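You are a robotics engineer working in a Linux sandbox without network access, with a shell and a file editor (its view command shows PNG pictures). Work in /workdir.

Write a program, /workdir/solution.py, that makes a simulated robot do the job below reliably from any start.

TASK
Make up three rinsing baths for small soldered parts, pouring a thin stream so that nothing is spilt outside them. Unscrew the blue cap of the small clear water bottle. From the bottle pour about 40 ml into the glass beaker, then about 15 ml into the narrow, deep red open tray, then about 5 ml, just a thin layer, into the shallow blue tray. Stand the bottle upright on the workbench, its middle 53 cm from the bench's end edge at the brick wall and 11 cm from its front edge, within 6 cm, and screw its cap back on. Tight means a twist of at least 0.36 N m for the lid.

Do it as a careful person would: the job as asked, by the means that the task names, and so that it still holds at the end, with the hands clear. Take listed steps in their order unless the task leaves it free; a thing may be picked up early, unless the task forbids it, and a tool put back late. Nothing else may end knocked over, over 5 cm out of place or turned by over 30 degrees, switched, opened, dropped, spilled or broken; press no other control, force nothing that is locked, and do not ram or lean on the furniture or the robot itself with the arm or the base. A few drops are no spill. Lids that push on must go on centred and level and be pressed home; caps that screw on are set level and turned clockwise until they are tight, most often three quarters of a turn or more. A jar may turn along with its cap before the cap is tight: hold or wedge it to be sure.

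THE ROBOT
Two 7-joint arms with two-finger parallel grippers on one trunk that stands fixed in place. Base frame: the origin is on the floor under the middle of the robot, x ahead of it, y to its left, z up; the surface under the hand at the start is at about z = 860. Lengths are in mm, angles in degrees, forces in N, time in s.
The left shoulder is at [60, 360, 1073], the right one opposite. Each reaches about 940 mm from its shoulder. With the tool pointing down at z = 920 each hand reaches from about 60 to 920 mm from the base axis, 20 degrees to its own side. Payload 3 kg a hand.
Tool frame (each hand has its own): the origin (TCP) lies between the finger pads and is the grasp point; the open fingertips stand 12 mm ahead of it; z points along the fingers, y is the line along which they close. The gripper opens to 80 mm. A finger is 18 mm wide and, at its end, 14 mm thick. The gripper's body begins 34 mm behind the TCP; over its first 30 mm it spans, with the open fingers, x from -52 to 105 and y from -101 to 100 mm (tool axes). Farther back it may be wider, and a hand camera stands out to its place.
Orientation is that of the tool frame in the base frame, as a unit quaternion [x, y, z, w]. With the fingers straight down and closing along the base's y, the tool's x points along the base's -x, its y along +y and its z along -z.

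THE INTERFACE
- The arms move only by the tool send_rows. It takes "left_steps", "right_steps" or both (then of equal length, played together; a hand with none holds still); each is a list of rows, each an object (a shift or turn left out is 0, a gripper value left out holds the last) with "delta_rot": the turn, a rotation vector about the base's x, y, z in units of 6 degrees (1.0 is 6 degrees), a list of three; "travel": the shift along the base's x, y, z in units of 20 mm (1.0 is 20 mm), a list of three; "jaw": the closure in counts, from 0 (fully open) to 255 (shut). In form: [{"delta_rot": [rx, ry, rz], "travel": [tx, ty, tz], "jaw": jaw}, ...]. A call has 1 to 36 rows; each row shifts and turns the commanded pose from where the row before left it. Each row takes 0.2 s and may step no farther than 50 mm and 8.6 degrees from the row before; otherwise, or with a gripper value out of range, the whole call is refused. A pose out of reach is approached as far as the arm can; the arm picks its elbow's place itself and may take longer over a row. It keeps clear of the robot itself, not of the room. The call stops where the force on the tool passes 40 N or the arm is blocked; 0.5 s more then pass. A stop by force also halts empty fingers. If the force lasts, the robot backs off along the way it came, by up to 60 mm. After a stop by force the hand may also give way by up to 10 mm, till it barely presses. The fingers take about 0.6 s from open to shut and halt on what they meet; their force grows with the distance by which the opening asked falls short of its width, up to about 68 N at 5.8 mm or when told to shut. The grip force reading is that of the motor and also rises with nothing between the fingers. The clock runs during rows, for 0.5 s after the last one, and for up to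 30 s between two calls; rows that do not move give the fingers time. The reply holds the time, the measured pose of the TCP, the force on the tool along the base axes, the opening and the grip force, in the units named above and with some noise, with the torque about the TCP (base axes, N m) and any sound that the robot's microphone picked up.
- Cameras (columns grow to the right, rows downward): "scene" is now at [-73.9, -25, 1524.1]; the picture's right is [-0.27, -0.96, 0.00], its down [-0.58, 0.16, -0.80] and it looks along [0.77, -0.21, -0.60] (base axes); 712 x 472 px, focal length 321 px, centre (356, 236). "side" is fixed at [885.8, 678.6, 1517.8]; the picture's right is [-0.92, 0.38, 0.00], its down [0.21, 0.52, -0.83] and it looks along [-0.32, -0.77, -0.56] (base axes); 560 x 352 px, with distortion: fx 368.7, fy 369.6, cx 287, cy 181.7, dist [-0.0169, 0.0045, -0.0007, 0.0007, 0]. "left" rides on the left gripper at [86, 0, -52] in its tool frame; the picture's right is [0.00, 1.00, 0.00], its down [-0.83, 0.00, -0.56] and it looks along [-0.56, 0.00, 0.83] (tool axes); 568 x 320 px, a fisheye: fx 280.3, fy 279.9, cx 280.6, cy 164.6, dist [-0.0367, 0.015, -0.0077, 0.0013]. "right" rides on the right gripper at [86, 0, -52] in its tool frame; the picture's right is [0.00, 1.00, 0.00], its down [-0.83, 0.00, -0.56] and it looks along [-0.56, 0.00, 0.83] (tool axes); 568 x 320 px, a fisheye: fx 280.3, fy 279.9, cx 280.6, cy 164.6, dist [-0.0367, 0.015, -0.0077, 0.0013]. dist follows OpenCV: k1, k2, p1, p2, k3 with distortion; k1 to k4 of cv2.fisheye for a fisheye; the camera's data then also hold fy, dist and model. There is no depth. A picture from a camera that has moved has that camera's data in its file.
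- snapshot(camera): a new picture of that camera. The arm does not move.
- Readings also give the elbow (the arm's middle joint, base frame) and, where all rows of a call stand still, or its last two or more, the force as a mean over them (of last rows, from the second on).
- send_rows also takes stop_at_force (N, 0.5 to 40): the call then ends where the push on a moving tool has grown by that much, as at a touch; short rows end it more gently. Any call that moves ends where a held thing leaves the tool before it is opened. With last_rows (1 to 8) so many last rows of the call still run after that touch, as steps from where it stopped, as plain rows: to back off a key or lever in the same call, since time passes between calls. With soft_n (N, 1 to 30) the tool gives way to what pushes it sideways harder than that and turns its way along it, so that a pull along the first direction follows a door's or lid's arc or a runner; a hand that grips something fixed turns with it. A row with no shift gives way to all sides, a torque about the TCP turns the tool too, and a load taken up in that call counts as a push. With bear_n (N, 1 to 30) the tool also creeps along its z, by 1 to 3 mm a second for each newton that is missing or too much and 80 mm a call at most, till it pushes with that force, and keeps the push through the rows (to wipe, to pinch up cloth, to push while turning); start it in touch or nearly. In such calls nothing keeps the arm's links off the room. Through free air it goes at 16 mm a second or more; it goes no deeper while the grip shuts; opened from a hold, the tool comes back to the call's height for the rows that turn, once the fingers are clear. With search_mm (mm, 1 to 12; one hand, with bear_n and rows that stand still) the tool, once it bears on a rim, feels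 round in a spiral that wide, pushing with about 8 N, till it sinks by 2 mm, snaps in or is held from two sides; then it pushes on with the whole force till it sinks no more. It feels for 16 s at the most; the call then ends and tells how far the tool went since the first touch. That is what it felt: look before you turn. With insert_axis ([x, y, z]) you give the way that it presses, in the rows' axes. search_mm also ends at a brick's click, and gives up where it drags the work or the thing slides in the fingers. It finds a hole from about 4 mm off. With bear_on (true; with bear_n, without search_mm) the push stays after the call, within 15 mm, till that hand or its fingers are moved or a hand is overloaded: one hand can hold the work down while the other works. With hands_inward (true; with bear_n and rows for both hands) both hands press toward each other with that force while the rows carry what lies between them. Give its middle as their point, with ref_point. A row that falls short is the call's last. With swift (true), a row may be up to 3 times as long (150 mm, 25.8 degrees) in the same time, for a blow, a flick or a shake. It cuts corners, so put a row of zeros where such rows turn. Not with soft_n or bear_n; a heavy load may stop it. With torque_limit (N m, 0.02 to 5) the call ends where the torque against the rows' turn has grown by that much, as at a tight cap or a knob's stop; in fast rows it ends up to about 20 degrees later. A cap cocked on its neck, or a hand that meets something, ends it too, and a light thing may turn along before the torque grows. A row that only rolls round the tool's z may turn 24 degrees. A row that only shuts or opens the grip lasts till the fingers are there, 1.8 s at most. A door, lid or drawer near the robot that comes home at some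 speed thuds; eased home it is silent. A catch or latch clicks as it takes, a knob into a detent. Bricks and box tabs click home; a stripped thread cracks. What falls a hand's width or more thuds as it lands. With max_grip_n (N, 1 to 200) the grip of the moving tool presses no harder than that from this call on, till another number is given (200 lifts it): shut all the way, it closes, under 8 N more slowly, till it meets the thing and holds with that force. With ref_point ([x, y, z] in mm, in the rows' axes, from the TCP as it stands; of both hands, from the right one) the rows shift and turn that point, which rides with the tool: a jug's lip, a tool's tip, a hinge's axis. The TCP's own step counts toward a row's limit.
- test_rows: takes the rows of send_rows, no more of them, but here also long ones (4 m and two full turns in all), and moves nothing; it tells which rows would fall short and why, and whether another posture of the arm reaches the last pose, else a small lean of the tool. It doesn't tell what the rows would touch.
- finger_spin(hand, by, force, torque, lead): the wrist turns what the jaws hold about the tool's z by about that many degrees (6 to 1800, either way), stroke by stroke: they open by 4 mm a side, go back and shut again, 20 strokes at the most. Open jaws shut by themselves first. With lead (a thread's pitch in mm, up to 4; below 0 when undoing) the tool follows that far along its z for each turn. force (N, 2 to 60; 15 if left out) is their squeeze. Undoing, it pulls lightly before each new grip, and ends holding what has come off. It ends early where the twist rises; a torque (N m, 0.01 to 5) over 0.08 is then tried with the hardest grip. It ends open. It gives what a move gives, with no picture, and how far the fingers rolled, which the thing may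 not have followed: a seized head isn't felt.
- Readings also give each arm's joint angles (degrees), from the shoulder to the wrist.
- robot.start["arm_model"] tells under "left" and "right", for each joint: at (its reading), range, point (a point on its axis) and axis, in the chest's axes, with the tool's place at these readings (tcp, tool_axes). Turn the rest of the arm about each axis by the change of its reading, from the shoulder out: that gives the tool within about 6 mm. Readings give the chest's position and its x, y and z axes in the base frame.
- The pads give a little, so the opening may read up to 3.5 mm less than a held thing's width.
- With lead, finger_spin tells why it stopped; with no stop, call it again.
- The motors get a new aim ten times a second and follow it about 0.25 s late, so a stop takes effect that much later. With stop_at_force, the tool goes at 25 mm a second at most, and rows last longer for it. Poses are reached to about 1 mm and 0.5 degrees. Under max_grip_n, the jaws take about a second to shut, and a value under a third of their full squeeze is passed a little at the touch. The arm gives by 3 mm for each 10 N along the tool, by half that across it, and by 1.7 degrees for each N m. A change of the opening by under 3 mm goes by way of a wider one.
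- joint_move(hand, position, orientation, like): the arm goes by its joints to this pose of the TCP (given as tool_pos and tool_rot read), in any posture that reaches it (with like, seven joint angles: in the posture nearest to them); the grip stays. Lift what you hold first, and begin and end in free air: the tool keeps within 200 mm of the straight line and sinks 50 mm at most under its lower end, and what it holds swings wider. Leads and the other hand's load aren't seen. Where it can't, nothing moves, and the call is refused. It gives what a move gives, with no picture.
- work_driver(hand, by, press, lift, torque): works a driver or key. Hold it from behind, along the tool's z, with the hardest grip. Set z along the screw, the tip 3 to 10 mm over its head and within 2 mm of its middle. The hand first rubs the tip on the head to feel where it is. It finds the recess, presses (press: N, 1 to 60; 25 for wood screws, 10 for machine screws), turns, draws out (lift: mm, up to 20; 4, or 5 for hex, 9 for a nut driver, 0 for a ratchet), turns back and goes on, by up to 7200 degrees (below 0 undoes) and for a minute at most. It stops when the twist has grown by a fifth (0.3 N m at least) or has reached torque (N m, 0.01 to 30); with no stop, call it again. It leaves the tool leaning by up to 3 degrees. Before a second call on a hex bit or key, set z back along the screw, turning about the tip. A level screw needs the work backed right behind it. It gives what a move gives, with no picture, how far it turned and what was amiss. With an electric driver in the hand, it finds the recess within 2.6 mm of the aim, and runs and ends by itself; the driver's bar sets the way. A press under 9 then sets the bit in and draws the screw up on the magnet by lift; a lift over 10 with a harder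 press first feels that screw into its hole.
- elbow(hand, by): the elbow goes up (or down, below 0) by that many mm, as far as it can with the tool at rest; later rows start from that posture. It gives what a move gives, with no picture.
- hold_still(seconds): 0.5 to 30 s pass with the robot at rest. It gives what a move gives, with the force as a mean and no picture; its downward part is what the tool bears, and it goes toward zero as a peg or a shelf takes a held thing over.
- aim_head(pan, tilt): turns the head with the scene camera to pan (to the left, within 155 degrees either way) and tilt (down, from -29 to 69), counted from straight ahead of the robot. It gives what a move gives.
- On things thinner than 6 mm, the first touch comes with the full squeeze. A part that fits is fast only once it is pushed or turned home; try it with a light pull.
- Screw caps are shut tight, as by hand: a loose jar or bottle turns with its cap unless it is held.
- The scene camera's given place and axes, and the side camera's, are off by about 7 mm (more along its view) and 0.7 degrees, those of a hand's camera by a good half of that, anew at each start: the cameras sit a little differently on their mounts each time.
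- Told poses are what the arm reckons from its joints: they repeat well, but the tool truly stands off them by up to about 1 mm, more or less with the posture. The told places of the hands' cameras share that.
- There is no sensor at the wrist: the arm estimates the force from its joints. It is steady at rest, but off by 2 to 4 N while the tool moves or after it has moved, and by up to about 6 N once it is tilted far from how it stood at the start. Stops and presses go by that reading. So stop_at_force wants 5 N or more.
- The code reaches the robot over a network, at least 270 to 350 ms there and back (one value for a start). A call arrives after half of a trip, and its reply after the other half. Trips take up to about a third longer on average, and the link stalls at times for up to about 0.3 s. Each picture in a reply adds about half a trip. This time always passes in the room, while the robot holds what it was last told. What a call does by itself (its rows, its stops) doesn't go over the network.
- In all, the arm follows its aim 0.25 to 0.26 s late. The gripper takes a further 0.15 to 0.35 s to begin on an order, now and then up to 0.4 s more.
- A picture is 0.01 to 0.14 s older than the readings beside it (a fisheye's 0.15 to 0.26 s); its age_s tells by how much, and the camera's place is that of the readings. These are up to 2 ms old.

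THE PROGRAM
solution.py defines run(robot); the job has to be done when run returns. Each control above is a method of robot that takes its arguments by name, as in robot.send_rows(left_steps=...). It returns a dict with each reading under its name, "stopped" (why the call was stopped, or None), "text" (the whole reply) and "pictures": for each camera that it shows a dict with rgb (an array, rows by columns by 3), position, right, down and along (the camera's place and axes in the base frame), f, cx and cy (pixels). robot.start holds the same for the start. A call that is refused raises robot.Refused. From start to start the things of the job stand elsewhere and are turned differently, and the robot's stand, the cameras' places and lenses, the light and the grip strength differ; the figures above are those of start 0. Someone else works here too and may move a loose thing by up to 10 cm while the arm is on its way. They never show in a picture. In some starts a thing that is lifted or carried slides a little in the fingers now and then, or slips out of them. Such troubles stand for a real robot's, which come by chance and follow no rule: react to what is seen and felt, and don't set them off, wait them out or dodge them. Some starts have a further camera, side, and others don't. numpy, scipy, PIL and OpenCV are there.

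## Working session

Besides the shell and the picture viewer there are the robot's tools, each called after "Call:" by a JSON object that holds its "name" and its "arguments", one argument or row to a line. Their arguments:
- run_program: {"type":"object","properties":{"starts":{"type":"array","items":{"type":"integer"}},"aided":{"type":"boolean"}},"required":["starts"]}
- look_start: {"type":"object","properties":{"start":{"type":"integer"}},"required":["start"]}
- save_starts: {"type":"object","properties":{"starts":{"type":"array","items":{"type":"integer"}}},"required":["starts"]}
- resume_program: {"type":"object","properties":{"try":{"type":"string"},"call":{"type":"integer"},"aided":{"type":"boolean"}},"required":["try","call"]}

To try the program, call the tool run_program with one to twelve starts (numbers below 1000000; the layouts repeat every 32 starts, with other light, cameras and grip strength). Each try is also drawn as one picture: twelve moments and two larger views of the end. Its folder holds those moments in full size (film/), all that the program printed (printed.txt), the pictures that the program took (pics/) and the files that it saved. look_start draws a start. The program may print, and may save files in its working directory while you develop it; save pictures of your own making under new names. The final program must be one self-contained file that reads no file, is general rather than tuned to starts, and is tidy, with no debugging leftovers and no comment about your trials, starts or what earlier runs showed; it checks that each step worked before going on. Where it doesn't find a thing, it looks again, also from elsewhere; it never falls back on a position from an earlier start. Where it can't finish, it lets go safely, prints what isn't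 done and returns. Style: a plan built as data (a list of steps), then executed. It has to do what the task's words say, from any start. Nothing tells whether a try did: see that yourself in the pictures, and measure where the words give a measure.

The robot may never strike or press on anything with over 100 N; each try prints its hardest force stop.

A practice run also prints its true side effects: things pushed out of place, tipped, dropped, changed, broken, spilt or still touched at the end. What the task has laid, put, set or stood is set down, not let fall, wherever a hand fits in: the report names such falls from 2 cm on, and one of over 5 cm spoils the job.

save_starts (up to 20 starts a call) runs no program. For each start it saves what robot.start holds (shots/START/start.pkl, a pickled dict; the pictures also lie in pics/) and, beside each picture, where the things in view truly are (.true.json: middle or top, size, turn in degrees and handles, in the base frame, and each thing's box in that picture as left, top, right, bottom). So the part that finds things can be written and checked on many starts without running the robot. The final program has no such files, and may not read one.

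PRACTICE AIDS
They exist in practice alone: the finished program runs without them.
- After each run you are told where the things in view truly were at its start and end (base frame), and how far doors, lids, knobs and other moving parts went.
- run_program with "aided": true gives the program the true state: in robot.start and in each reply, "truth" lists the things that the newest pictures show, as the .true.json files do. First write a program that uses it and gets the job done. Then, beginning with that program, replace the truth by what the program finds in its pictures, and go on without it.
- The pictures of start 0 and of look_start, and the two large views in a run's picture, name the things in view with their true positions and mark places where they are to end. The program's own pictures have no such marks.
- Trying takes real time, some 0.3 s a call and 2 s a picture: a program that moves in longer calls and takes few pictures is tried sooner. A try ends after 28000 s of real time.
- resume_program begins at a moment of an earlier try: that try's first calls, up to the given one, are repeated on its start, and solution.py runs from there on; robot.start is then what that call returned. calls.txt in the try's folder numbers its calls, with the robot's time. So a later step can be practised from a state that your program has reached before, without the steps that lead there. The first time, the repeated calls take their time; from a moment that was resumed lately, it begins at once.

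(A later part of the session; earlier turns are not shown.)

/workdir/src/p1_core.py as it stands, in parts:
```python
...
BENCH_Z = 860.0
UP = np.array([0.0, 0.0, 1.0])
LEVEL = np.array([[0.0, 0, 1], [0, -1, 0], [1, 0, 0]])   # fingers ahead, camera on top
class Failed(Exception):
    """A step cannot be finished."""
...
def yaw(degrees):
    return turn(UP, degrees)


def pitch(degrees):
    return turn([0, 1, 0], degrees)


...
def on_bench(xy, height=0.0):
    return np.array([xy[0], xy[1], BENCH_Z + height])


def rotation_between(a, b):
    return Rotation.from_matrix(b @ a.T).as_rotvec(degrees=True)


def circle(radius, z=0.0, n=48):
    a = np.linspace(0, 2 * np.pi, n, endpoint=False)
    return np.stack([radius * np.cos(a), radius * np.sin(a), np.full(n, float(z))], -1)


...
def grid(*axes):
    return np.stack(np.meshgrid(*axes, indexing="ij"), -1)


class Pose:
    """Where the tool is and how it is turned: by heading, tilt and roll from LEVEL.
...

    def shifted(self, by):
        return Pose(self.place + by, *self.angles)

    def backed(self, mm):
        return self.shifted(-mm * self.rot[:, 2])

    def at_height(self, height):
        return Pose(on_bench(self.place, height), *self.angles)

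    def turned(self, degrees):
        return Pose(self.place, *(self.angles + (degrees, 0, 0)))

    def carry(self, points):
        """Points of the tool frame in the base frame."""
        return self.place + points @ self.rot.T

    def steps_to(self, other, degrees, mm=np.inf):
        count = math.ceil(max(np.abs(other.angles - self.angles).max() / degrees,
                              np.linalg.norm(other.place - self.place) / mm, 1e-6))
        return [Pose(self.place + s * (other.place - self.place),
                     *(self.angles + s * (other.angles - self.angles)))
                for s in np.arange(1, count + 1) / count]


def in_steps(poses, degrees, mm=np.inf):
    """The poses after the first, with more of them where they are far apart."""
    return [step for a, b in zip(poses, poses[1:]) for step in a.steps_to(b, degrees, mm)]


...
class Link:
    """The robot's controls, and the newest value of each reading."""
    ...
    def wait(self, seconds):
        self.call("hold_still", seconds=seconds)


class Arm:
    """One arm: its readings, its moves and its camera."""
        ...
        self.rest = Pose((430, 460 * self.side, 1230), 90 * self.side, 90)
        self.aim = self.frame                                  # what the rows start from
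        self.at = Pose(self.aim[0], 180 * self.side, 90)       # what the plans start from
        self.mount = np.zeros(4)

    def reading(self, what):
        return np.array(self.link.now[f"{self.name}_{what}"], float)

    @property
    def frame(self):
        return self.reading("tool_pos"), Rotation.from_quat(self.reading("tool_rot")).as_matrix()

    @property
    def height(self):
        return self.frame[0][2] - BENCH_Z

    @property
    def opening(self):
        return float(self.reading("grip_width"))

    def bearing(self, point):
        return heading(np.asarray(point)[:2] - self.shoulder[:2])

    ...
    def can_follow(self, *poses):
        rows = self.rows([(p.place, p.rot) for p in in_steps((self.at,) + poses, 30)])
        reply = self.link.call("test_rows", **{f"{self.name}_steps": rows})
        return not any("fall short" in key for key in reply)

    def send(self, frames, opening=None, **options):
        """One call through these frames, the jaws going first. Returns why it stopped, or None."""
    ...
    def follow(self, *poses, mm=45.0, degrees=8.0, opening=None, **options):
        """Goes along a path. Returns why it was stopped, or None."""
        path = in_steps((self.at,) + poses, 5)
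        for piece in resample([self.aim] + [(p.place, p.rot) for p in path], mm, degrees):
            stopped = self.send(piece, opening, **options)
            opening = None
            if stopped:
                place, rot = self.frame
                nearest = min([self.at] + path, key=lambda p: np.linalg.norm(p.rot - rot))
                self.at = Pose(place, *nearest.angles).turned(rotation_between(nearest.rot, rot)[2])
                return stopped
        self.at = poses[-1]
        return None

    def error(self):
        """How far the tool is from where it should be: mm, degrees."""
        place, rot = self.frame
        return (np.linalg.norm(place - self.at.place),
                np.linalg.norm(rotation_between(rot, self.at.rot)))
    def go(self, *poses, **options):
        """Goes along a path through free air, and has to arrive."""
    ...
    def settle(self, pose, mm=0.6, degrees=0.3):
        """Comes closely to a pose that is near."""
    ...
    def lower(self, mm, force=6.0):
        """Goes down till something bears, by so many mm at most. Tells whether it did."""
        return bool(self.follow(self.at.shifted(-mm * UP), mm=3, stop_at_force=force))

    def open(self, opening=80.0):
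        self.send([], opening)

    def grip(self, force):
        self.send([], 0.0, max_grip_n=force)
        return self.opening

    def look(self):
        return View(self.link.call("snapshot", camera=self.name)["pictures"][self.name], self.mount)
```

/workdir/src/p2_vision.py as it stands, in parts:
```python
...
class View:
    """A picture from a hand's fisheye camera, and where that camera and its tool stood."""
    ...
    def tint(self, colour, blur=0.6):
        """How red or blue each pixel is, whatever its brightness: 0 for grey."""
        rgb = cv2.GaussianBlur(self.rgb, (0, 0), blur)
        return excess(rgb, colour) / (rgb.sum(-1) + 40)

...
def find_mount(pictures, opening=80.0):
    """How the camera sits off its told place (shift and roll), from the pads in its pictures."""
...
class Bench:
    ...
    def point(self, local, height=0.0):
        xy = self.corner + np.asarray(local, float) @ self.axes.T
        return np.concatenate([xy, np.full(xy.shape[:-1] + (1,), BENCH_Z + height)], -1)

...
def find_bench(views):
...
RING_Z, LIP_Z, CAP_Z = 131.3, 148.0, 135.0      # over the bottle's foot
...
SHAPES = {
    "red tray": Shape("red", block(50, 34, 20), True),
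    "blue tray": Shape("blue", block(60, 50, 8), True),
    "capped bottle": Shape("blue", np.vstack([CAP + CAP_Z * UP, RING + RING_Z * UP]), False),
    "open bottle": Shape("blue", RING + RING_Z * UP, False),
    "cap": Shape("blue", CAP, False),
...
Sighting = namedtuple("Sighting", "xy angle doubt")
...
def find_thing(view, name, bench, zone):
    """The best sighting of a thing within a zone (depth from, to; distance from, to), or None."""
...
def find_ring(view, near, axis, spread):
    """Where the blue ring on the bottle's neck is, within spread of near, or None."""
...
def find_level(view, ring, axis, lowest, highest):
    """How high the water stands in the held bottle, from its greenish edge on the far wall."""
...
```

View /workdir/v/a.png

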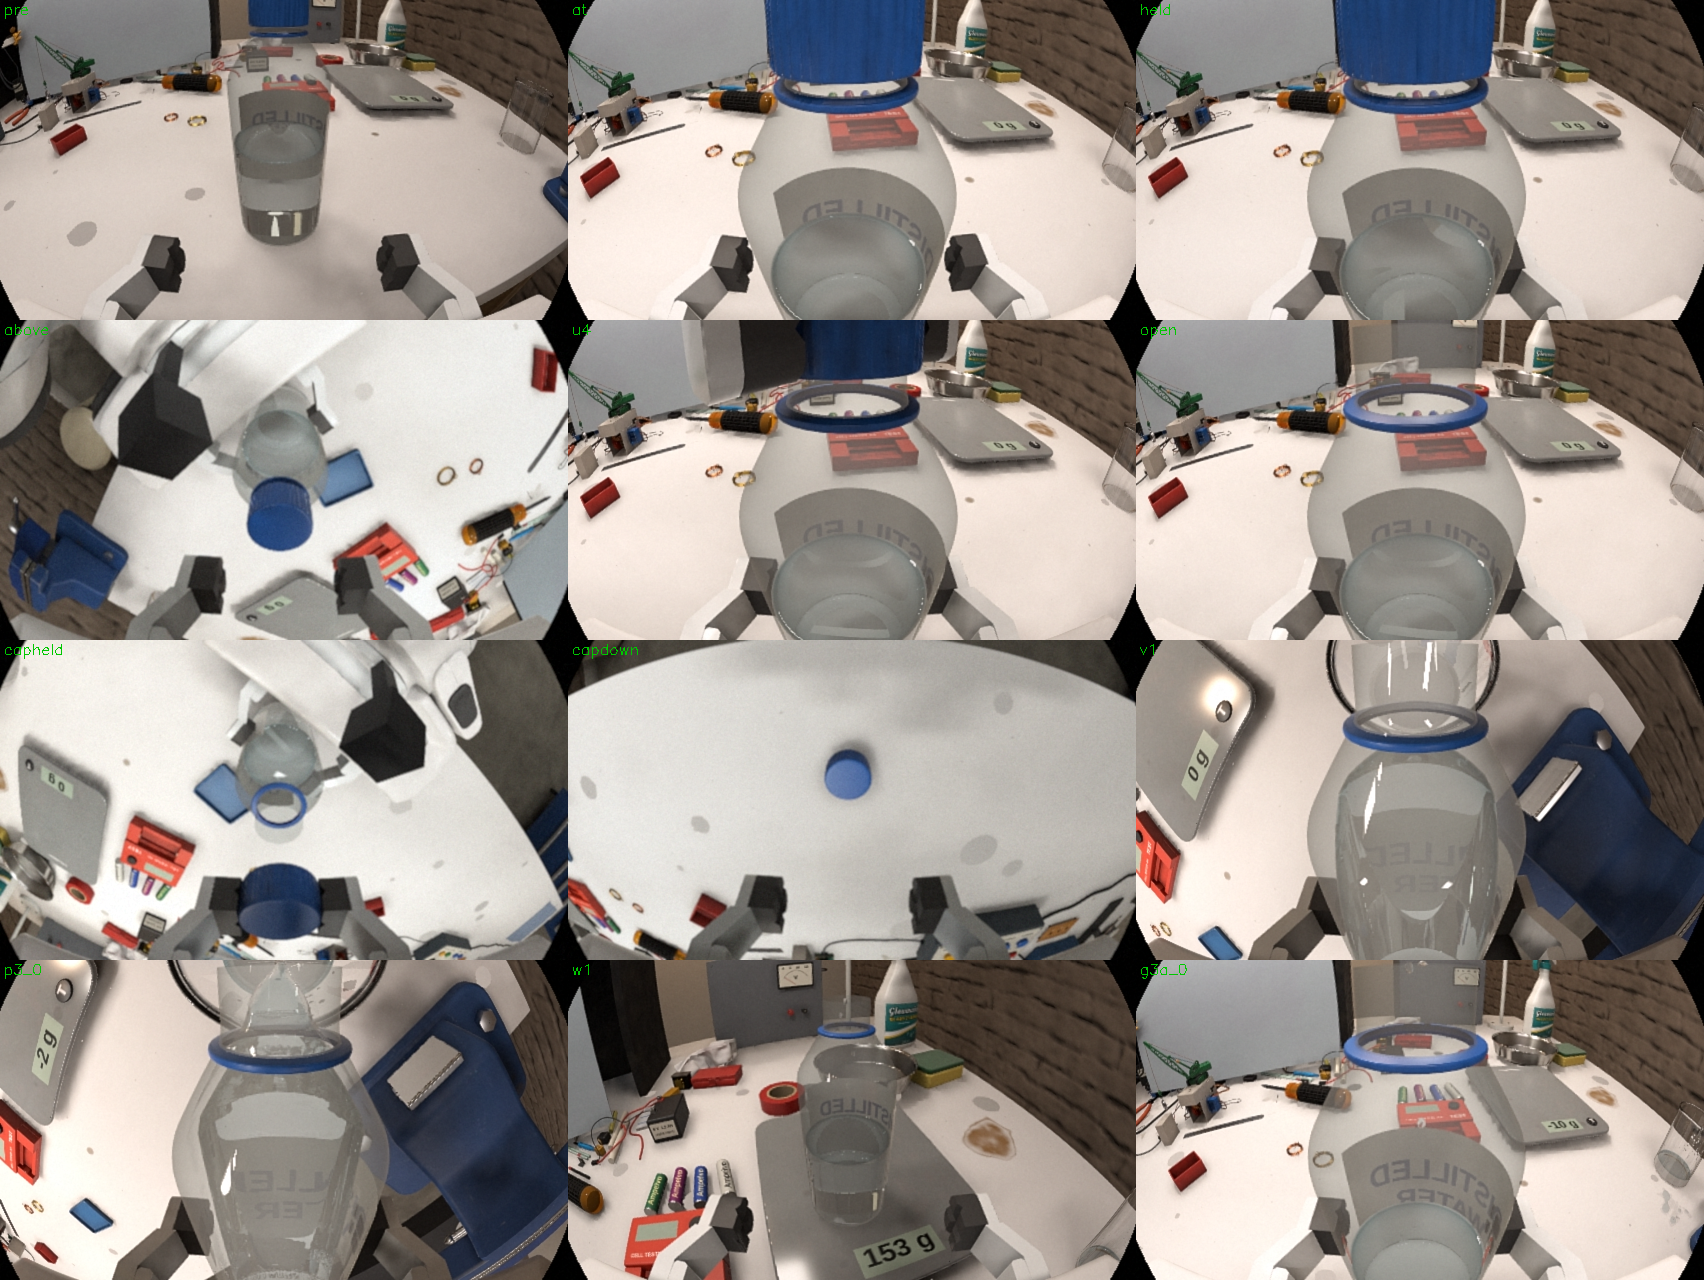

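```bash
cd /workdir && cat > src/p3_plan.py <<'E'


# ---------------------------------------------------------------- room for the hands

class Solid:
    """A box with rounded corners that stands on the bench."""

    def __init__(self, xy, angle, length, width, height, radius=0.0):
        self.xy, self.axes = np.asarray(xy)[:2], yaw(angle)[:2, :2]
        self.half = np.array([length, width]) / 2 - radius
        self.top, self.radius = BENCH_Z + height, radius

    def gap(self, points):
        points = points[points[:, 2] < self.top + AMPLE]
        local = np.abs((points[:, :2] - self.xy) @ self.axes) - self.half
        beside = np.linalg.norm(np.maximum(local, 0), axis=1) - self.radius
        return np.hypot(np.maximum(beside, 0), np.maximum(points[:, 2] - self.top, 0)).min(initial=AMPLE)


def shell(*spans):
    """Points on the faces of a box."""
    points = grid(*(np.linspace(a, b, 2 + (b - a) // 18) for a, b in spans)).reshape(-1, 3)
    return points[(points[..., None] == np.array(spans)).any((1, 2))]


SCANT, AMPLE = 7.0, 30.0                       # the least room that will do, and plenty of it
HAND = np.vstack([shell((-10, 10), (-62, -40), (-34, 12)), shell((-10, 10), (40, 62), (-34, 12)),
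                  shell((-52, 52), (-101, 101), (-110, -34)), shell((52, 105), (-25, 25), (-80, -34)),
                  *(circle(50, z, 20) for z in range(-260, -110, 20))])
BOTTLE = np.vstack([circle(np.interp(z, (105, 129), (28, 13)), z, 16)
                    for z in (0, 21, 42, 63, 84, 105, 117, 131, 148)])
SIZES = {"beaker": (80, 80, 95, 40), "red tray": (50, 34, 20), "blue tray": (60, 50, 8),
         "bottle": (56, 56, 151, 28), "cap": (30, 30, 16, 15)}
KEEP_OUT = [                                   # depth from, to; distance from, to; height
    (-150, 85, 80, 180, 95), (-85, 15, 55, 205, 130), (-55, 80, 50, 210, 20),      # the vice
    (265, 485, 205, 375, 20), (280, 420, 400, 510, 28), (275, 330, 575, 650, 4),   # tools and parts
    (400, 480, 560, 760, 35), (360, 480, 790, 930, 200), (300, 480, 1030, 1600, 60),
    (480, 900, -300, 1600, 300),                                                   # the back
]
WORK_ZONE = (15, 410, 15, 1100)
GOAL, GOAL_RADIUS = np.array([110.0, 530.0]), 60.0

GRIP_HEIGHT, CAP_GRIP, TRAVEL = 63.0, 15.5, 215.0   # of the tool: on the bottle, on the cap, on its way
Choice = namedtuple("Choice", "merit pose")


def best_of(choices):
    return max(choices, key=lambda choice: choice.merit, default=Choice(-np.inf, None))


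def before(grasp):
    """Where the way in to a grasp on the bottle's side begins."""
    return grasp.backed(95).at_height(105)


def above_bottle(xy, grasp_heading, turned=0.0, raised=0.0):
    """The left hand on the cap, clear of the right one that holds the bottle."""
    return Pose(on_bench(xy, CAP_Z + CAP_GRIP + raised), grasp_heading + 180 + turned, 90)


class Workplace:
    """What is known of the bench and the things on it, and where there is room."""

    def __init__(self, bench):
        self.bench = bench
        self.things = {}

    def solids(self, but=None):
        fixed = [Solid(self.bench.point(((a + b) / 2, (c + d) / 2)), self.bench.angle, b - a, d - c, top)
                 for a, b, c, d, top in KEEP_OUT]
        return fixed + [Solid(seen.xy, seen.angle, *SIZES[name])
                        for name, seen in self.things.items() if name != but]

    def room(self, points, but=None):
        return min(solid.gap(points) for solid in self.solids(but))

    def side_grasp(self, arm, xy):
        """The best pose in which this arm can take or stand the bottle there."""
        solids, choices = self.solids("bottle"), []
        for outward in range(25, 90, 6):
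            pose = Pose(on_bench(xy, GRIP_HEIGHT), arm.bearing(xy) + arm.side * outward, 0)
            points = np.vstack([p.carry(HAND) for p in [pose] + pose.steps_to(before(pose), 90, 35)])
            room = min(arm.slack(pose), *(solid.gap(points) for solid in solids))
            if room > SCANT:
                choices.append(Choice(room - 0.15 * abs(outward - 31), pose))
        return best_of(choices)

    def top_grasp(self, arm, name, xy, height):
        """The best pose for taking a thing, or putting it down, from above."""
        poses = [Pose(on_bench(xy, height), arm.side * turned, 90) for turned in range(60, 241, 20)]
        rooms = [min(arm.slack(p.shifted(50 * UP)), self.room(p.carry(HAND), name)) for p in poses]
        return best_of(Choice(room - 0.03 * abs(abs(pose.angles[0]) - 180), pose)
                       for pose, room in zip(poses, rooms) if room > SCANT)

    def spot(self, around, within, step, merit):
        """The best place within so many mm of a point of the bench, the nearer the better."""
        steps = np.arange(-(within // step), within // step + 1) * step
        offsets = sorted(grid(steps, steps).reshape(-1, 2), key=np.linalg.norm)
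        best, place = -np.inf, None
        for offset in offsets:
            distance = np.linalg.norm(offset)
            cost = 3 * distance / step
            if distance > within or AMPLE - cost < best:
                break
            if around[0] + offset[0] >= 60:
                xy = self.bench.point(around + offset)[:2]
                best, place = max((best, place), (merit(xy) - cost, xy), key=lambda item: item[0])
        if place is None:
            raise Failed("there is no free place on the bench")
        return place

    def bottle_spot(self, arms, capper, within):
        """A place near the goal where these arms can take the bottle, and the capper gets at its top."""
        def merit(xy):
            room = min(self.room(on_bench(xy) + BOTTLE, "bottle"),
                       capper.slack(above_bottle(xy, 0, raised=45)))
            if room < SCANT:
                return -np.inf
            return min(room, *(self.side_grasp(arm, xy).merit for arm in arms))
        return self.spot(GOAL, within, within / 4, merit)

    def cap_spot(self, arm):
        """A place for the cap that is out of the way of the pouring."""
        def merit(xy):
            apart = min(np.linalg.norm(xy - seen.xy) for name, seen in self.things.items() if name != "cap")
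            return min(self.top_grasp(arm, "cap", xy, CAP_GRIP).merit, (apart - 60) / 4)
        return self.spot(np.array([70.0, 850.0]), 200, 50, merit)

    def gauge_poses(self, arm):
        """Poses in which the held bottle's water is seen against bare bench, the best first."""
        choices = []
        for local in grid((10, -30, 50), GOAL[1] + arm.side * np.arange(60, 330, 40)).reshape(-1, 2):
            place = self.bench.point(local, TRAVEL)
            pose = Pose(place, arm.bearing(place) + 31 * arm.side, 0)
            behind = on_bench(pose.backed(-200).place) + np.vstack([circle(r, n=16) for r in (10, 40)])
            choices.append(Choice(self.room(behind, "bottle") - 0.02 * abs(place[0] - 620)
                                  - 0.02 * abs(place[1] - 170 * arm.side), pose))
        return [choice.pose for choice in sorted(choices, key=lambda choice: -choice.merit)]


# ---------------------------------------------------------------- pouring

ROW_TIME, CALL_GAP = 0.2, 0.9            # s: of a row, and from one call's last row to the next call
KEPT_LEVEL, ML_PER_DEGREE = 91.5, 8.65   # what the bottle keeps lying level, and less for each degree more
DRAIN_TIME, SPARE = 3.4, 4.0             # s in which the excess runs off; ml of it left when tipping back
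ML_PER_MM, EMPTY_LEVEL = 2.272, 4.9
MOUTH_RADIUS = 11.5


def tilt_keeping(volume):
    return 90 + (KEPT_LEVEL - volume) / ML_PER_DEGREE


def drained(volume, tilts):
    """What is left in the bottle after these tilts, each held for one row."""
    for tilt in tilts:
        volume -= max(tilt - tilt_keeping(volume), 0) * ML_PER_DEGREE * -math.expm1(-ROW_TIME / DRAIN_TIME)
    return volume


def tipping(volume, amount, flow):
    """Tilts, row by row, that start a stream and keep it at this flow till the last tilt is reached."""
    last = tilt_keeping(volume - amount - SPARE)
    tilts = [tilt_keeping(volume) - 2.5]
    while tilts[-1] < last:
        tilts.append(min(tilts[-1] + 0.5, tilt_keeping(drained(volume, tilts) - flow * DRAIN_TIME), last))
    return tilts


class Spout:
    """The held bottle with its lip over a bath, at any tilt."""

    def __init__(self, arm, ring, bath, xy, volume, heading, roll):
        self.arm, self.heading, self.roll = arm, heading, roll
        self.foot = ring - (RING_Z, 0, 0)
        self.xy = xy - bath.lead * yaw(heading)[:2, 0]
        self.onset = tilt_keeping(volume)
        self.height = max(bath.lip_height, 25 + LIP_Z * math.cos(math.radians(self.onset)))

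    def pose(self, tilt, height=None, shift=(0, 0)):
        """At a given height of the lip, else as low as the bottle's foot allows."""
        if height is None:
            height = self.height + 200 * max(np.diff(np.cos(np.radians([self.onset, tilt])))[0], 0)
        pose = Pose((0, 0, 0), self.heading, tilt, self.roll)
        lip = pose.carry(self.foot + (LIP_Z, 0, 0)) + MOUTH_RADIUS * yaw(self.heading) @ pitch(tilt)[:, 0]
        return pose.shifted(on_bench(self.xy + yaw(self.heading)[:2, :2] @ shift, height) - lip)

    def high(self, shift=(0, 0)):
        return self.pose(50, 255, shift)

    def lookouts(self):
        """Poses from which the bath is seen beside the bottle."""
        pairs = [[self.high((-back, side * aside)) for side in (-1, 1)]
                 for back, aside in ((70, 125), (130, 200))]
        return [pose for pair in pairs for pose in sorted(pair, key=self.arm.slack, reverse=True)]

    def way_down(self):
        return [self.high()] + [self.pose(tilt) for tilt in (CHECK_TILT, self.onset - 2.5, self.onset + 5)]

    def swept(self):
        """Points of the hand and the bottle on the way down."""
        body = np.vstack([HAND, self.foot + BOTTLE @ LEVEL])
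        return np.vstack([pose.carry(body) for pose in in_steps(self.way_down(), 8, 40)])


Bath = namedtuple("Bath", "name amount flow lip_height lead")     # ml, ml/s, mm, mm before its middle
CHECK_TILT = 65.0
E
cat > src/p4_job.py <<'E'


# ---------------------------------------------------------------- the job

BOTTLE_FORCE, CAP_FORCE, TIGHT = 50.0, 45.0, 0.48      # N, N, N m
STROKE = 88.0


class Job:
    """The steps of the job, and the state that they hand on to each other."""

    def __init__(self, robot):
        self.link = Link(robot)
        self.left, self.right = self.arms = Arm(self.link, "left"), Arm(self.link, "right")
        self.place = None
        self.capped = True
        self.cap_held = False
        self.holder = None                             # the arm that has the bottle
        self.ring = np.array([RING_Z - GRIP_HEIGHT, 0, 0])   # in the holder's tool frame
        self.lean = 0.0                                # of the bottle in the fingers, in degrees
        self.volume = None
        self.gauge_poses = []
        self.gauged = False
        self.readiness = 0.0                           # ml that flow more readily than reckoned
        self.volume_before = {}

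    # ---- finding things

    def note(self, view, wanted=None):
        """Takes in what a picture shows. Tells whether the wanted thing is in it."""
        things, found = self.place.things, False
        names = ["beaker", "red tray", "blue tray"]
        names += ["bottle"] * (self.holder is None) + ["cap"] * (not self.capped and not self.cap_held)
        for name in names:
            shape = name if name != "bottle" else "capped bottle" if self.capped else "open bottle"
            seen, known = find_thing(view, shape, self.place.bench, WORK_ZONE), things.get(name)
            if name == wanted == "bottle" and known and not seen:
                seen = find_neck(view, known.xy)
            if not seen or seen.doubt > (3 if name == wanted else 6):
                continue
            found |= name == wanted
            if (name == wanted or not known or seen.doubt < known.doubt
                    or seen.doubt < 3 and np.linalg.norm(seen.xy - known.xy) > 20):
                things[name] = seen
        return found

    def search(self, name):
        """Looks for a thing from one place after another, with a free hand."""
        known = self.place.things.pop(name, None)
        near = self.place.bench.local(known.xy) if known else GOAL
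        spots = sorted(grid((40, 150), np.arange(200, 1001, 160)).reshape(-1, 2),
                       key=lambda spot: np.linalg.norm(spot - near + (90, 0)))
        for spot in spots:
            place = self.place.bench.point(spot, 260)
            arm = max((a for a in self.arms if a is not self.holder), key=lambda a: a.side * place[1])
            pose = Pose(place, 180 * arm.side, 90)
            if arm.slack(pose) > SCANT:
                self.make_way(arm)
                arm.go(arm.at.raised_to(TRAVEL), pose)
                if self.note(arm.look(), name):
                    return
        raise Failed(f"the {name} was not found")

    def where(self, name):
        if name not in self.place.things:
            self.search(name)
        return self.place.things[name].xy

    def survey(self):
        """Finds the bench, the cameras' true places on the hands, and the things."""
        pictures = {arm: [self.link.robot.start["pictures"][arm.name]] for arm in self.arms}

        def look_from(arm, place):
            arm.go(Pose(place, 180 * arm.side, 90))
            pictures[arm].append(arm.look().picture)

        def views():
            return [View(picture, arm.mount) for arm in self.arms for picture in pictures[arm]]

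        for x in (400, 480, None):
            bench = find_bench(views())
            if bench:
                break
            if x is None:
                raise Failed("the bench was not found")
            for arm in self.arms:
                look_from(arm, (x, 260 * arm.side, 1200))
        for arm, near, far in ((self.left, 900, 720), (self.right, 430, 300)):
            self.make_way(arm)
            look_from(arm, bench.point((-144, near), 190))
            look_from(arm, bench.point((50, far), 270))
            for shift in (70, -70, None):
                mount = find_mount(pictures[arm])
                if mount is not None:
                    arm.mount = mount
                if mount is not None or shift is None:
                    break
                look_from(arm, bench.point((-160, near + shift), TRAVEL))
        self.place = Workplace(find_bench(views()) or bench)
        for view in views():
            self.note(view)
        for name in ("bottle", "beaker", "red tray", "blue tray"):
            self.where(name)

    # ---- moving about

    def withdraw(self, arm):
        """Takes a hand that does not hold the bottle away to its place of rest."""
        if arm.at is not arm.rest:
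            arm.go(*self.way_out(arm), arm.rest)

    def way_out(self, arm):
        """Back from whatever is between the open fingers, and up."""
        if arm.at.angles[1] < 45 and arm.at.height < 100:
            return [before(arm.at), before(arm.at).raised_to(TRAVEL)]
        return [arm.at.raised_to(TRAVEL - 15)]

    def make_way(self, arm):
        for other in self.arms:
            if other is not arm and other is not self.holder and other.at.height < 320:
                self.withdraw(other)

    # ---- handling the bottle

    def hold(self, arm):
        """Gets the bottle into this hand."""
        if self.holder is arm:
            return
        if self.holder:
            self.stand(self.place.bottle_spot(self.arms, self.left, 160))
            self.release()
        for _ in range(6):
            grasp = self.place.side_grasp(arm, self.where("bottle")).pose
            if grasp is None:
                self.fetch(self.place.bottle_spot([arm], self.left, 160))
            elif self.close_in(arm, grasp):
                return
        raise Failed("the bottle could not be taken")

    def close_in(self, arm, grasp):
        """Goes to the bottle, looking at it on the way, and grips it if it is still there."""
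        self.make_way(arm)
        path = self.way_out(arm)
        for height in (TRAVEL, before(grasp).height):
            arm.go(*path, before(grasp).at_height(height), opening=80 if arm.opening < 78 else None)
            path = []
            if not self.note(arm.look(), "bottle"):
                self.search("bottle")
                return False
            shift = self.where("bottle") - grasp.place[:2]
            if np.linalg.norm(shift) > 12:
                return False
            if height == TRAVEL:
                grasp = grasp.shifted((*shift, 0))
        arm.go(grasp.backed(12), mm=20)
        ring = find_ring(arm.look(), on_bench(grasp.place, RING_Z), UP, 9)
        if ring is None:
            arm.go(*self.way_out(arm))
            self.search("bottle")
            return False
        arm.settle(Pose(on_bench(ring, GRIP_HEIGHT), *grasp.angles))
        if abs(arm.grip(BOTTLE_FORCE) - 54.5) > 4:
            arm.open()
            return False
        self.holder, self.gauged, self.readiness = arm, False, 0.0
        self.ring, self.lean = np.array([RING_Z - GRIP_HEIGHT, 0, 0]), -arm.tilt
        self.has_slid(arm.look())
        self.place.things["bottle"] = Sighting(arm.frame[0][:2], 0.0, 1.0)
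        return True

    def has_slid(self, view):
        """Finds the bottle's neck in the holding hand's picture. Tells whether it has moved there."""
        place, rot = view.tool
        for spread in (4, 14):
            ring = find_ring(view, place + rot @ self.ring, rot[:, 0], spread)
            if ring is not None:
                shift = (ring - place) @ rot - self.ring
                self.ring = self.ring + shift
                return abs(shift[0]) > 3 or abs(shift[2]) > 1.2
        return True

    def lift(self):
        """The start of any way with the bottle."""
        self.place.things.pop("bottle", None)
        return self.holder.at.raised_to(TRAVEL)

    def stand(self, xy):
        """Stands the held bottle there, and keeps hold of it."""
        arm = self.holder
        grasp = self.place.side_grasp(arm, xy).pose
        arm.go(self.lift(), grasp.at_height(TRAVEL))
        self.has_slid(arm.look())
        arm.go(grasp.at_height(RING_Z - self.ring[0] + 8), mm=30)
        if not arm.lower(20):
            raise Failed("the bottle did not meet the bench")
        self.place.things["bottle"] = Sighting(arm.at.carry(self.ring)[:2], 0.0, 1.0)

    def release(self):
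        arm, self.holder = self.holder, None
        arm.open()
        arm.go(*self.way_out(arm), mm=30)

    def regrip(self):
        """Stands a bottle that has slid in the fingers, so that it can be taken afresh."""
        arm = self.holder
        self.stand(self.place.bottle_spot([arm], self.left, 160))
        self.release()
        self.hold(arm)

    def reach_down(self, name, height, arms):
        """Brings an open hand down round a thing's top, looking at it on the way."""
        for _ in range(4):
            xy = self.where(name)
            arm = max(arms, key=lambda a: a.slack(Pose(on_bench(xy, height), 0, 90)))
            pose = self.place.top_grasp(arm, name, xy, height).pose
            if pose is None:
                raise Failed(f"no hand gets at the {name}")
            self.make_way(arm)
            arm.go(*self.way_out(arm), pose.raised_to(TRAVEL - 15), pose.shifted(50 * UP), opening=60)
            if not self.note(arm.look(), name):
                self.search(name)
            elif np.linalg.norm(self.where(name) - xy) < 10:
                pose = Pose(on_bench(self.where(name), height), *pose.angles)
                arm.go(pose.shifted(25 * UP), pose, mm=15)
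                arm.settle(pose)
                return arm
        raise Failed(f"the {name} could not be reached")

    def fetch(self, xy):
        """Takes the bottle by its top from where no hand gets at its side, and stands it there."""
        arm = self.reach_down("bottle", 148, self.arms)
        start = self.place.things.pop("bottle").xy
        if arm.grip(CAP_FORCE) < 20:
            raise Failed("the bottle's top was missed")
        way = np.vstack([on_bench(point) + BOTTLE for point in np.linspace(start, xy, 20)])
        rise = next((h for h in (20, 40) if self.place.room(way + h * UP) > 15), 115)
        end = Pose(on_bench(xy, 148), *arm.at.angles)
        arm.go(arm.at.shifted(rise * UP), end.shifted(rise * UP), end.shifted(8 * UP), mm=20)
        if not arm.lower(16):
            raise Failed("the bottle did not meet the bench")
        arm.open()
        self.place.things["bottle"] = Sighting(xy, 0.0, 3.0)

    def take_bottle(self):
        """Ends with the right hand holding the bottle on the bench, where the left one gets at its cap."""
        self.hold(self.right)
        standing = self.place.things.get("bottle")
        if not standing or self.left.slack(above_bottle(standing.xy, 0, raised=45)) < 20:
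            self.stand(self.place.bottle_spot([self.right], self.left, 160))

    # ---- the cap

    def on_cap(self, turned, raised=0.0):
        place, rot = self.right.frame
        return above_bottle(place + rot @ (self.ring * (1, 0, 1)), self.right.at.angles[0], turned, raised)

    def come_over_bottle(self, turned, **options):
        over = self.on_cap(turned, 45)
        self.left.go(self.left.at.raised_to(TRAVEL - 15), over.shifted((-50, 100, 50)), over, **options)

    def turn_cap_hand(self, degrees, **options):
        self.left.go(self.left.at.turned(degrees), degrees=16, swift=True, **options)

    def holds_cap(self):
        return abs(self.left.opening - 28.7) < 2.5

    def unscrew(self):
        if not self.capped:
            return
        arm = self.left
        self.take_bottle()
        self.come_over_bottle(-STROKE / 2, opening=44)
        arm.go(self.on_cap(-STROKE / 2), mm=15)
        for stroke in range(1, 13):
            self.turn_cap_hand(STROKE, opening=0, max_grip_n=CAP_FORCE)
            if not self.holds_cap():
                raise Failed("the cap is not between the fingers")
            if stroke >= 4:
                seated = arm.at
                if not arm.follow(seated.shifted(9 * UP), mm=3, stop_at_force=8):
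                    self.capped, self.cap_held = False, True
                    arm.go(arm.at.shifted(36 * UP), mm=15)
                    return
                arm.go(seated, mm=3)
            self.turn_cap_hand(-STROKE, opening=42)
        raise Failed("the cap does not come off")

    def lay_cap_aside(self):
        arm = self.left
        if self.cap_held:
            xy = self.place.cap_spot(arm)
            pose = self.place.top_grasp(arm, "cap", xy, CAP_GRIP).pose
            arm.go(arm.at.raised_to(TRAVEL - 15), pose.at_height(TRAVEL - 15), pose.shifted(8 * UP))
            if not arm.lower(16):
                raise Failed("the cap did not meet the bench")
            self.cap_held = False
            self.place.things["cap"] = Sighting(xy, 0.0, 3.0)
            arm.go(arm.at.shifted(70 * UP), opening=50)
            if not self.note(arm.look(), "cap"):
                self.search("cap")
        self.where("cap")
        self.withdraw(arm)

    def pick_up_cap(self):
        """Returns which pixels of the left hand's picture the cap covers."""
        arm = self.reach_down("cap", CAP_GRIP, [self.left])
        arm.grip(CAP_FORCE)
        del self.place.things["cap"]
        if not self.holds_cap():
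            raise Failed("the cap was missed")
        self.cap_held = True
        return cap_pixels(arm.look())

    def set_cap_on(self):
        arm = self.left
        covered = self.pick_up_cap()
        self.come_over_bottle(STROKE / 2)
        view = arm.look()
        if not self.holds_cap() or (view.tint("blue")[covered] < 0.06).mean() > 0.03:
            raise Failed("the cap has slid in the fingers")
        pose = self.on_cap(STROKE / 2, 18)
        neck = find_neck(view, pose.place[:2], 4)
        if neck:
            pose = Pose(on_bench(neck.xy, pose.height), *pose.angles)
        arm.go(pose, mm=10)
        arm.settle(pose, mm=0.4)
        if not arm.lower(22):
            raise Failed("the cap did not meet the bottle")
        if arm.height > self.on_cap(0, 7).height:
            arm.send([arm.aim] * 3, bear_n=10, search_mm=5)
            arm.take_stock()
        if arm.height > self.on_cap(0, 7).height:
            raise Failed("the cap does not go over the neck")
        self.cap_held = False

    def screw_on(self):
        arm = self.left
        self.stand_at_goal()
        self.set_cap_on()
        self.capped = True
        for _ in range(10):
            if arm.follow(arm.at.turned(-STROKE), degrees=4, torque_limit=TIGHT, bear_n=5):
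                return
            arm.take_stock()
            self.turn_cap_hand(STROKE, opening=42)
            arm.grip(CAP_FORCE)
        raise Failed("the cap does not get tight")

    # ---- the baths

    def gauge(self, expected):
        """Reads the water in the upright bottle, taking the bottle afresh if it has slid."""
        for _ in range(6):
            arm = self.holder
            if not self.gauged or not self.gauge_poses:
                self.gauge_poses = self.place.gauge_poses(arm)
            self.gauged = True
            arm.go(self.lift(), self.gauge_poses[0])
            self.link.wait(0.7)
            view = arm.look()
            if self.has_slid(view):
                self.regrip()
                continue
            level = expected and expected / ML_PER_MM + EMPTY_LEVEL
            window = (max(level - 7, 39), level + 7) if expected else (40, 82)
            place, rot = view.tool
            level = find_level(view, place + rot @ self.ring, rot @ pitch(-self.lean)[:, 0], *window)
            if level is not None:
                self.note(view)
                self.volume = (level - EMPTY_LEVEL) * ML_PER_MM
                return
            del self.gauge_poses[:3]
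        self.gauged = False
        raise Failed("the water's level cannot be read")

    def spouts(self, bath, arms):
        """The ways in which these arms can pour into a bath, the best first."""
        target, solids, choices = self.place.things[bath.name], self.place.solids("bottle"), []
        volume = (self.volume or 150) + self.readiness
        for arm in arms:
            for outward, roll in grid(np.arange(-18, 70, 8), (0, -15, 15, -30, 30)).reshape(-1, 2):
                spout = Spout(arm, self.ring, bath, target.xy, volume,
                              arm.bearing(target.xy) + arm.side * outward, roll)
                slack = min(map(arm.slack, spout.way_down()))
                if slack < SCANT:
                    continue
                points = spout.swept()
                gaps = sorted(solid.gap(points) for solid in solids)
                across = abs(math.sin(math.radians(spout.heading - target.angle))) * (bath.name == "red tray")
                if gaps[0] > 5:
                    choices.append(Choice(min(gaps[0], 12) + gaps[1] + min(slack, 60) / 2 - 10 * across
                                          - 0.5 * abs(roll) - 0.1 * abs(outward - 14)
                                          + 20 * (arm is self.holder), spout))
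        return [choice.pose for choice in sorted(choices, key=lambda choice: -choice.merit)]

    def feasible(self, bath):
        """The best way of pouring that the holding arm can follow from where it is."""
        for spout in self.spouts(bath, [self.holder])[:12]:
            if self.holder.can_follow(spout.lookouts()[0], *spout.way_down()):
                return spout
        raise Failed(f"the bottle cannot be brought to the {bath.name}")

    def come_over(self, bath):
        """Brings the bottle's lip over the bath, looking at both. None if either has shifted."""
        arm, spout = self.holder, self.feasible(bath)
        expected = self.where(bath.name)
        for pose in spout.lookouts():
            if arm.slack(pose) > SCANT:
                arm.go(pose, mm=35, degrees=6)
                if self.note(arm.look(), bath.name):
                    break
        else:
            arm.go(self.gauge_poses[0], mm=35, degrees=6)
            self.search(bath.name)
            return None
        target = self.place.things[bath.name]
        if np.linalg.norm(target.xy - expected) > 15:
            return None
        spout.xy = spout.xy + target.xy - expected
        arm.go(spout.high(), spout.pose(CHECK_TILT), mm=25, degrees=3)
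        view = arm.look()
        slid = self.has_slid(view)
        if not slid and shows_bath(view, bath.name, target, self.ring):
            return spout
        arm.go(spout.high(), mm=25, degrees=3)
        if slid:
            arm.go(self.gauge_poses[0], mm=35, degrees=6)
            self.regrip()
        return None

    def stream(self, spout, amount, flow):
        """Tips the bottle till so much has run out, and back. Returns the volume reckoned to be left."""
        arm, volume = self.holder, self.volume + self.readiness

        def frames(tilts):
            return [(pose.place, pose.rot) for pose in (spout.pose(tilt - self.lean) for tilt in tilts)]

        def tip(tilts):
            if arm.send(frames(tilts)):
                arm.take_stock()
                raise Failed("the arm was stopped while pouring")

        tilts = tipping(volume, amount, flow)
        arm.go(*(spout.pose(tilt) for tilt in np.linspace(CHECK_TILT, tilts[0] - self.lean, 8)),
               mm=10, degrees=2)
        self.gauged = False
        tip(tilts[:36])
        last = tilts[:36][-1]
        error = arm.tilt + self.lean - last
        past = tilts[:36] + [last] * round(CALL_GAP / ROW_TIME)
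        ahead = (tilts[36:] + [tilts[-1]] * 28)[:28]
        left = [drained(volume, np.add(past + ahead[:n], error)) for n in range(len(ahead) + 1)]
        count = int(np.argmin(np.abs(np.subtract(left, volume - amount))))
        back = list((past + ahead[:count])[-1] - np.array([1, 2, 3.5, 5, 6.5, 8, 9, 9.5]))
        tip(ahead[:count] + back)
        arm.at = spout.pose(back[-1] - self.lean)
        arm.go(spout.pose(CHECK_TILT), spout.high(), mm=25, degrees=3)
        return left[count] - self.readiness

    def fill(self, bath):
        """Pours, reads how much is gone from the bottle, and pours again while too little is."""
        for _ in range(8):
            self.where(bath.name)
            ways = self.spouts(bath, self.arms)
            if not ways:
                raise Failed(f"no arm can pour into the {bath.name}")
            self.hold(ways[0].arm)
            self.make_way(self.holder)
            if not self.gauged:
                self.gauge(self.volume)
            poured = self.volume_before.setdefault(bath.name, self.volume) - self.volume
            missing = bath.amount - poured
            if missing < 0.6 + 0.06 * bath.amount:
                print(f"{poured:.1f} ml are in the {bath.name}.")
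                return
            spout = self.come_over(bath)
            if spout:
                self.volume = reckoned = self.stream(spout, missing - 0.3 - 0.02 * missing, bath.flow)
                self.gauge(reckoned)
                self.readiness += float(np.clip(reckoned - self.volume, -5, 5))
        raise Failed(f"the {bath.name} did not get its water")

    # ---- the end

    def goal_error(self, xy):
        return np.linalg.norm(self.place.bench.local(xy) - GOAL)

    def stand_at_goal(self):
        """Ends with the bottle standing at its place, held by the right hand."""
        for _ in range(4):
            standing = self.place.things.get("bottle")
            if (self.holder is self.right and standing and self.goal_error(standing.xy) < GOAL_RADIUS - 16
                    and self.left.slack(above_bottle(standing.xy, 0, raised=45)) > 0):
                return
            if self.holder:
                self.stand(self.place.bottle_spot({self.holder, self.right}, self.left, GOAL_RADIUS - 22))
                self.release()
            self.hold(self.right)
        raise Failed("the bottle does not stand at its place")

    def let_go(self):
        """Frees both hands, and looks whether the bottle has stayed at its place."""
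        self.left.open(50)
        self.withdraw(self.left)
        if self.holder:
            self.release()
        if not self.note(self.right.look(), "bottle"):
            self.search("bottle")
        for arm in self.arms:
            self.withdraw(arm)
        if self.goal_error(self.where("bottle")) > GOAL_RADIUS:
            raise Failed("the bottle is not at its place")

    # ---- when a step has gone wrong

    def recover(self):
        """Puts down what the hands still hold, and takes them out of the way."""
        for arm in self.arms:
            arm.take_stock()
        if self.holder and self.holder.opening < 48:
            self.holder = None
        if self.cap_held and self.holds_cap():
            self.lay_cap_aside()
        self.cap_held = False
        for arm in self.arms:
            if arm is not self.holder:
                arm.open()
                self.withdraw(arm)
        arm = self.holder
        if arm:
            if "bottle" not in self.place.things:
                heading, tilt, roll = arm.at.angles
                tipped_back = Pose(arm.at.place + 40 * UP * (tilt > 50), heading, min(tilt, 50), roll)
                arm.go(tipped_back, tipped_back.raised_to(TRAVEL), self.place.gauge_poses(arm)[0], mm=30)
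                self.stand(self.place.bottle_spot([arm], self.left, 160))
            self.release()
            self.withdraw(arm)


Step = namedtuple("Step", "words action arguments", defaults=[()])
PLAN = [
    Step("find the bench and the things on it", Job.survey),
    Step("take hold of the bottle", Job.take_bottle),
    Step("unscrew the cap", Job.unscrew),
    Step("lay the cap aside", Job.lay_cap_aside),
    Step("pour 40 ml into the beaker", Job.fill, [Bath("beaker", 40, 4.5, 115, 10)]),
    Step("pour 15 ml into the red tray", Job.fill, [Bath("red tray", 15, 3.0, 32, 8)]),
    Step("pour 5 ml into the blue tray", Job.fill, [Bath("blue tray", 5, 2.0, 26, 8)]),
    Step("stand the bottle at its place", Job.stand_at_goal),
    Step("screw the cap on tight", Job.screw_on),
    Step("let go and clear the hands", Job.let_go),
]
ATTEMPTS = 3


def carry_out(job, step):
    """Tries a step till it has worked. After a failure the hands are empty and out of the way."""
    for _ in range(ATTEMPTS):
        try:
            step.action(job, *step.arguments)
            return True
        except Failed as failure:
            print(f"Could not {step.words}: {failure}.")
        for _ in range(ATTEMPTS):
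            try:
                job.recover()
                break
            except Failed as failure:
                print(f"Could not let go: {failure}.")
        else:
            return False
    return False


def run(robot):
    job = Job(robot)
    for index, step in enumerate(PLAN):
        if not carry_out(job, step):
            print("Not done: " + "; ".join(rest.words for rest in PLAN[index:]) + ".")
            return
    print("Done.")
E
python3 - <<'E'
import re
p='/workdir/src/p1_core.py'; s=open(p).read()
s=s.replace('''    def shifted(self, by):
        return Pose(self.place + by, *self.angles)
''','''    @property
    def height(self):
        return self.place[2] - BENCH_Z

    def shifted(self, by):
        return Pose(self.place + by, *self.angles)
''')
s=s.replace('''    def turned(self, degrees):
        return Pose''','''    def raised_to(self, height):
        return self.at_height(max(height, self.height))

    def turned(self, degrees):
        return Pose''')
s=s.replace('''    @property
    def opening(self):''','''    @property
    def tilt(self):
        return math.degrees(math.acos(np.clip(self.frame[1][2, 0], -1, 1))) * np.sign(-self.frame[1][2, 2])

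    @property
    def opening(self):''')
s=s.replace('''            if stopped:
                place, rot = self.frame
                nearest = min([self.at] + path, key=lambda p: np.linalg.norm(p.rot - rot))
                self.at = Pose(place, *nearest.angles).turned(rotation_between(nearest.rot, rot)[2])
                return stopped
        self.at = poses[-1]
        return None
''','''            if stopped:
                self.take_stock(*path)
                return stopped
        self.at = poses[-1]
        return None

    def take_stock(self, *path):
        """Goes on from where the tool has got to."""
        place, rot = self.aim = self.frame
        nearest = min((self.at,) + path, key=lambda p: np.linalg.norm(p.rot - rot))
        self.at = Pose(place, *nearest.angles).turned(rotation_between(nearest.rot, rot)[2])
''')
open(p,'w').write(s)
E
grep -n "def find_ring" -A45 src/p2_vision.py | head -5
```

```text
344:def find_ring(view, near, axis, spread):
345-    """Where the blue ring on the bottle's neck is, within spread of near, or None."""
346-    toward = unit(np.cross(np.cross(axis, view.place - near), axis))
347-    radial = Rotation.from_rotvec(np.outer(np.linspace(-72, 72, 25), axis), degrees=True).apply(toward)
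348-    sight = unit(near - view.place)
```

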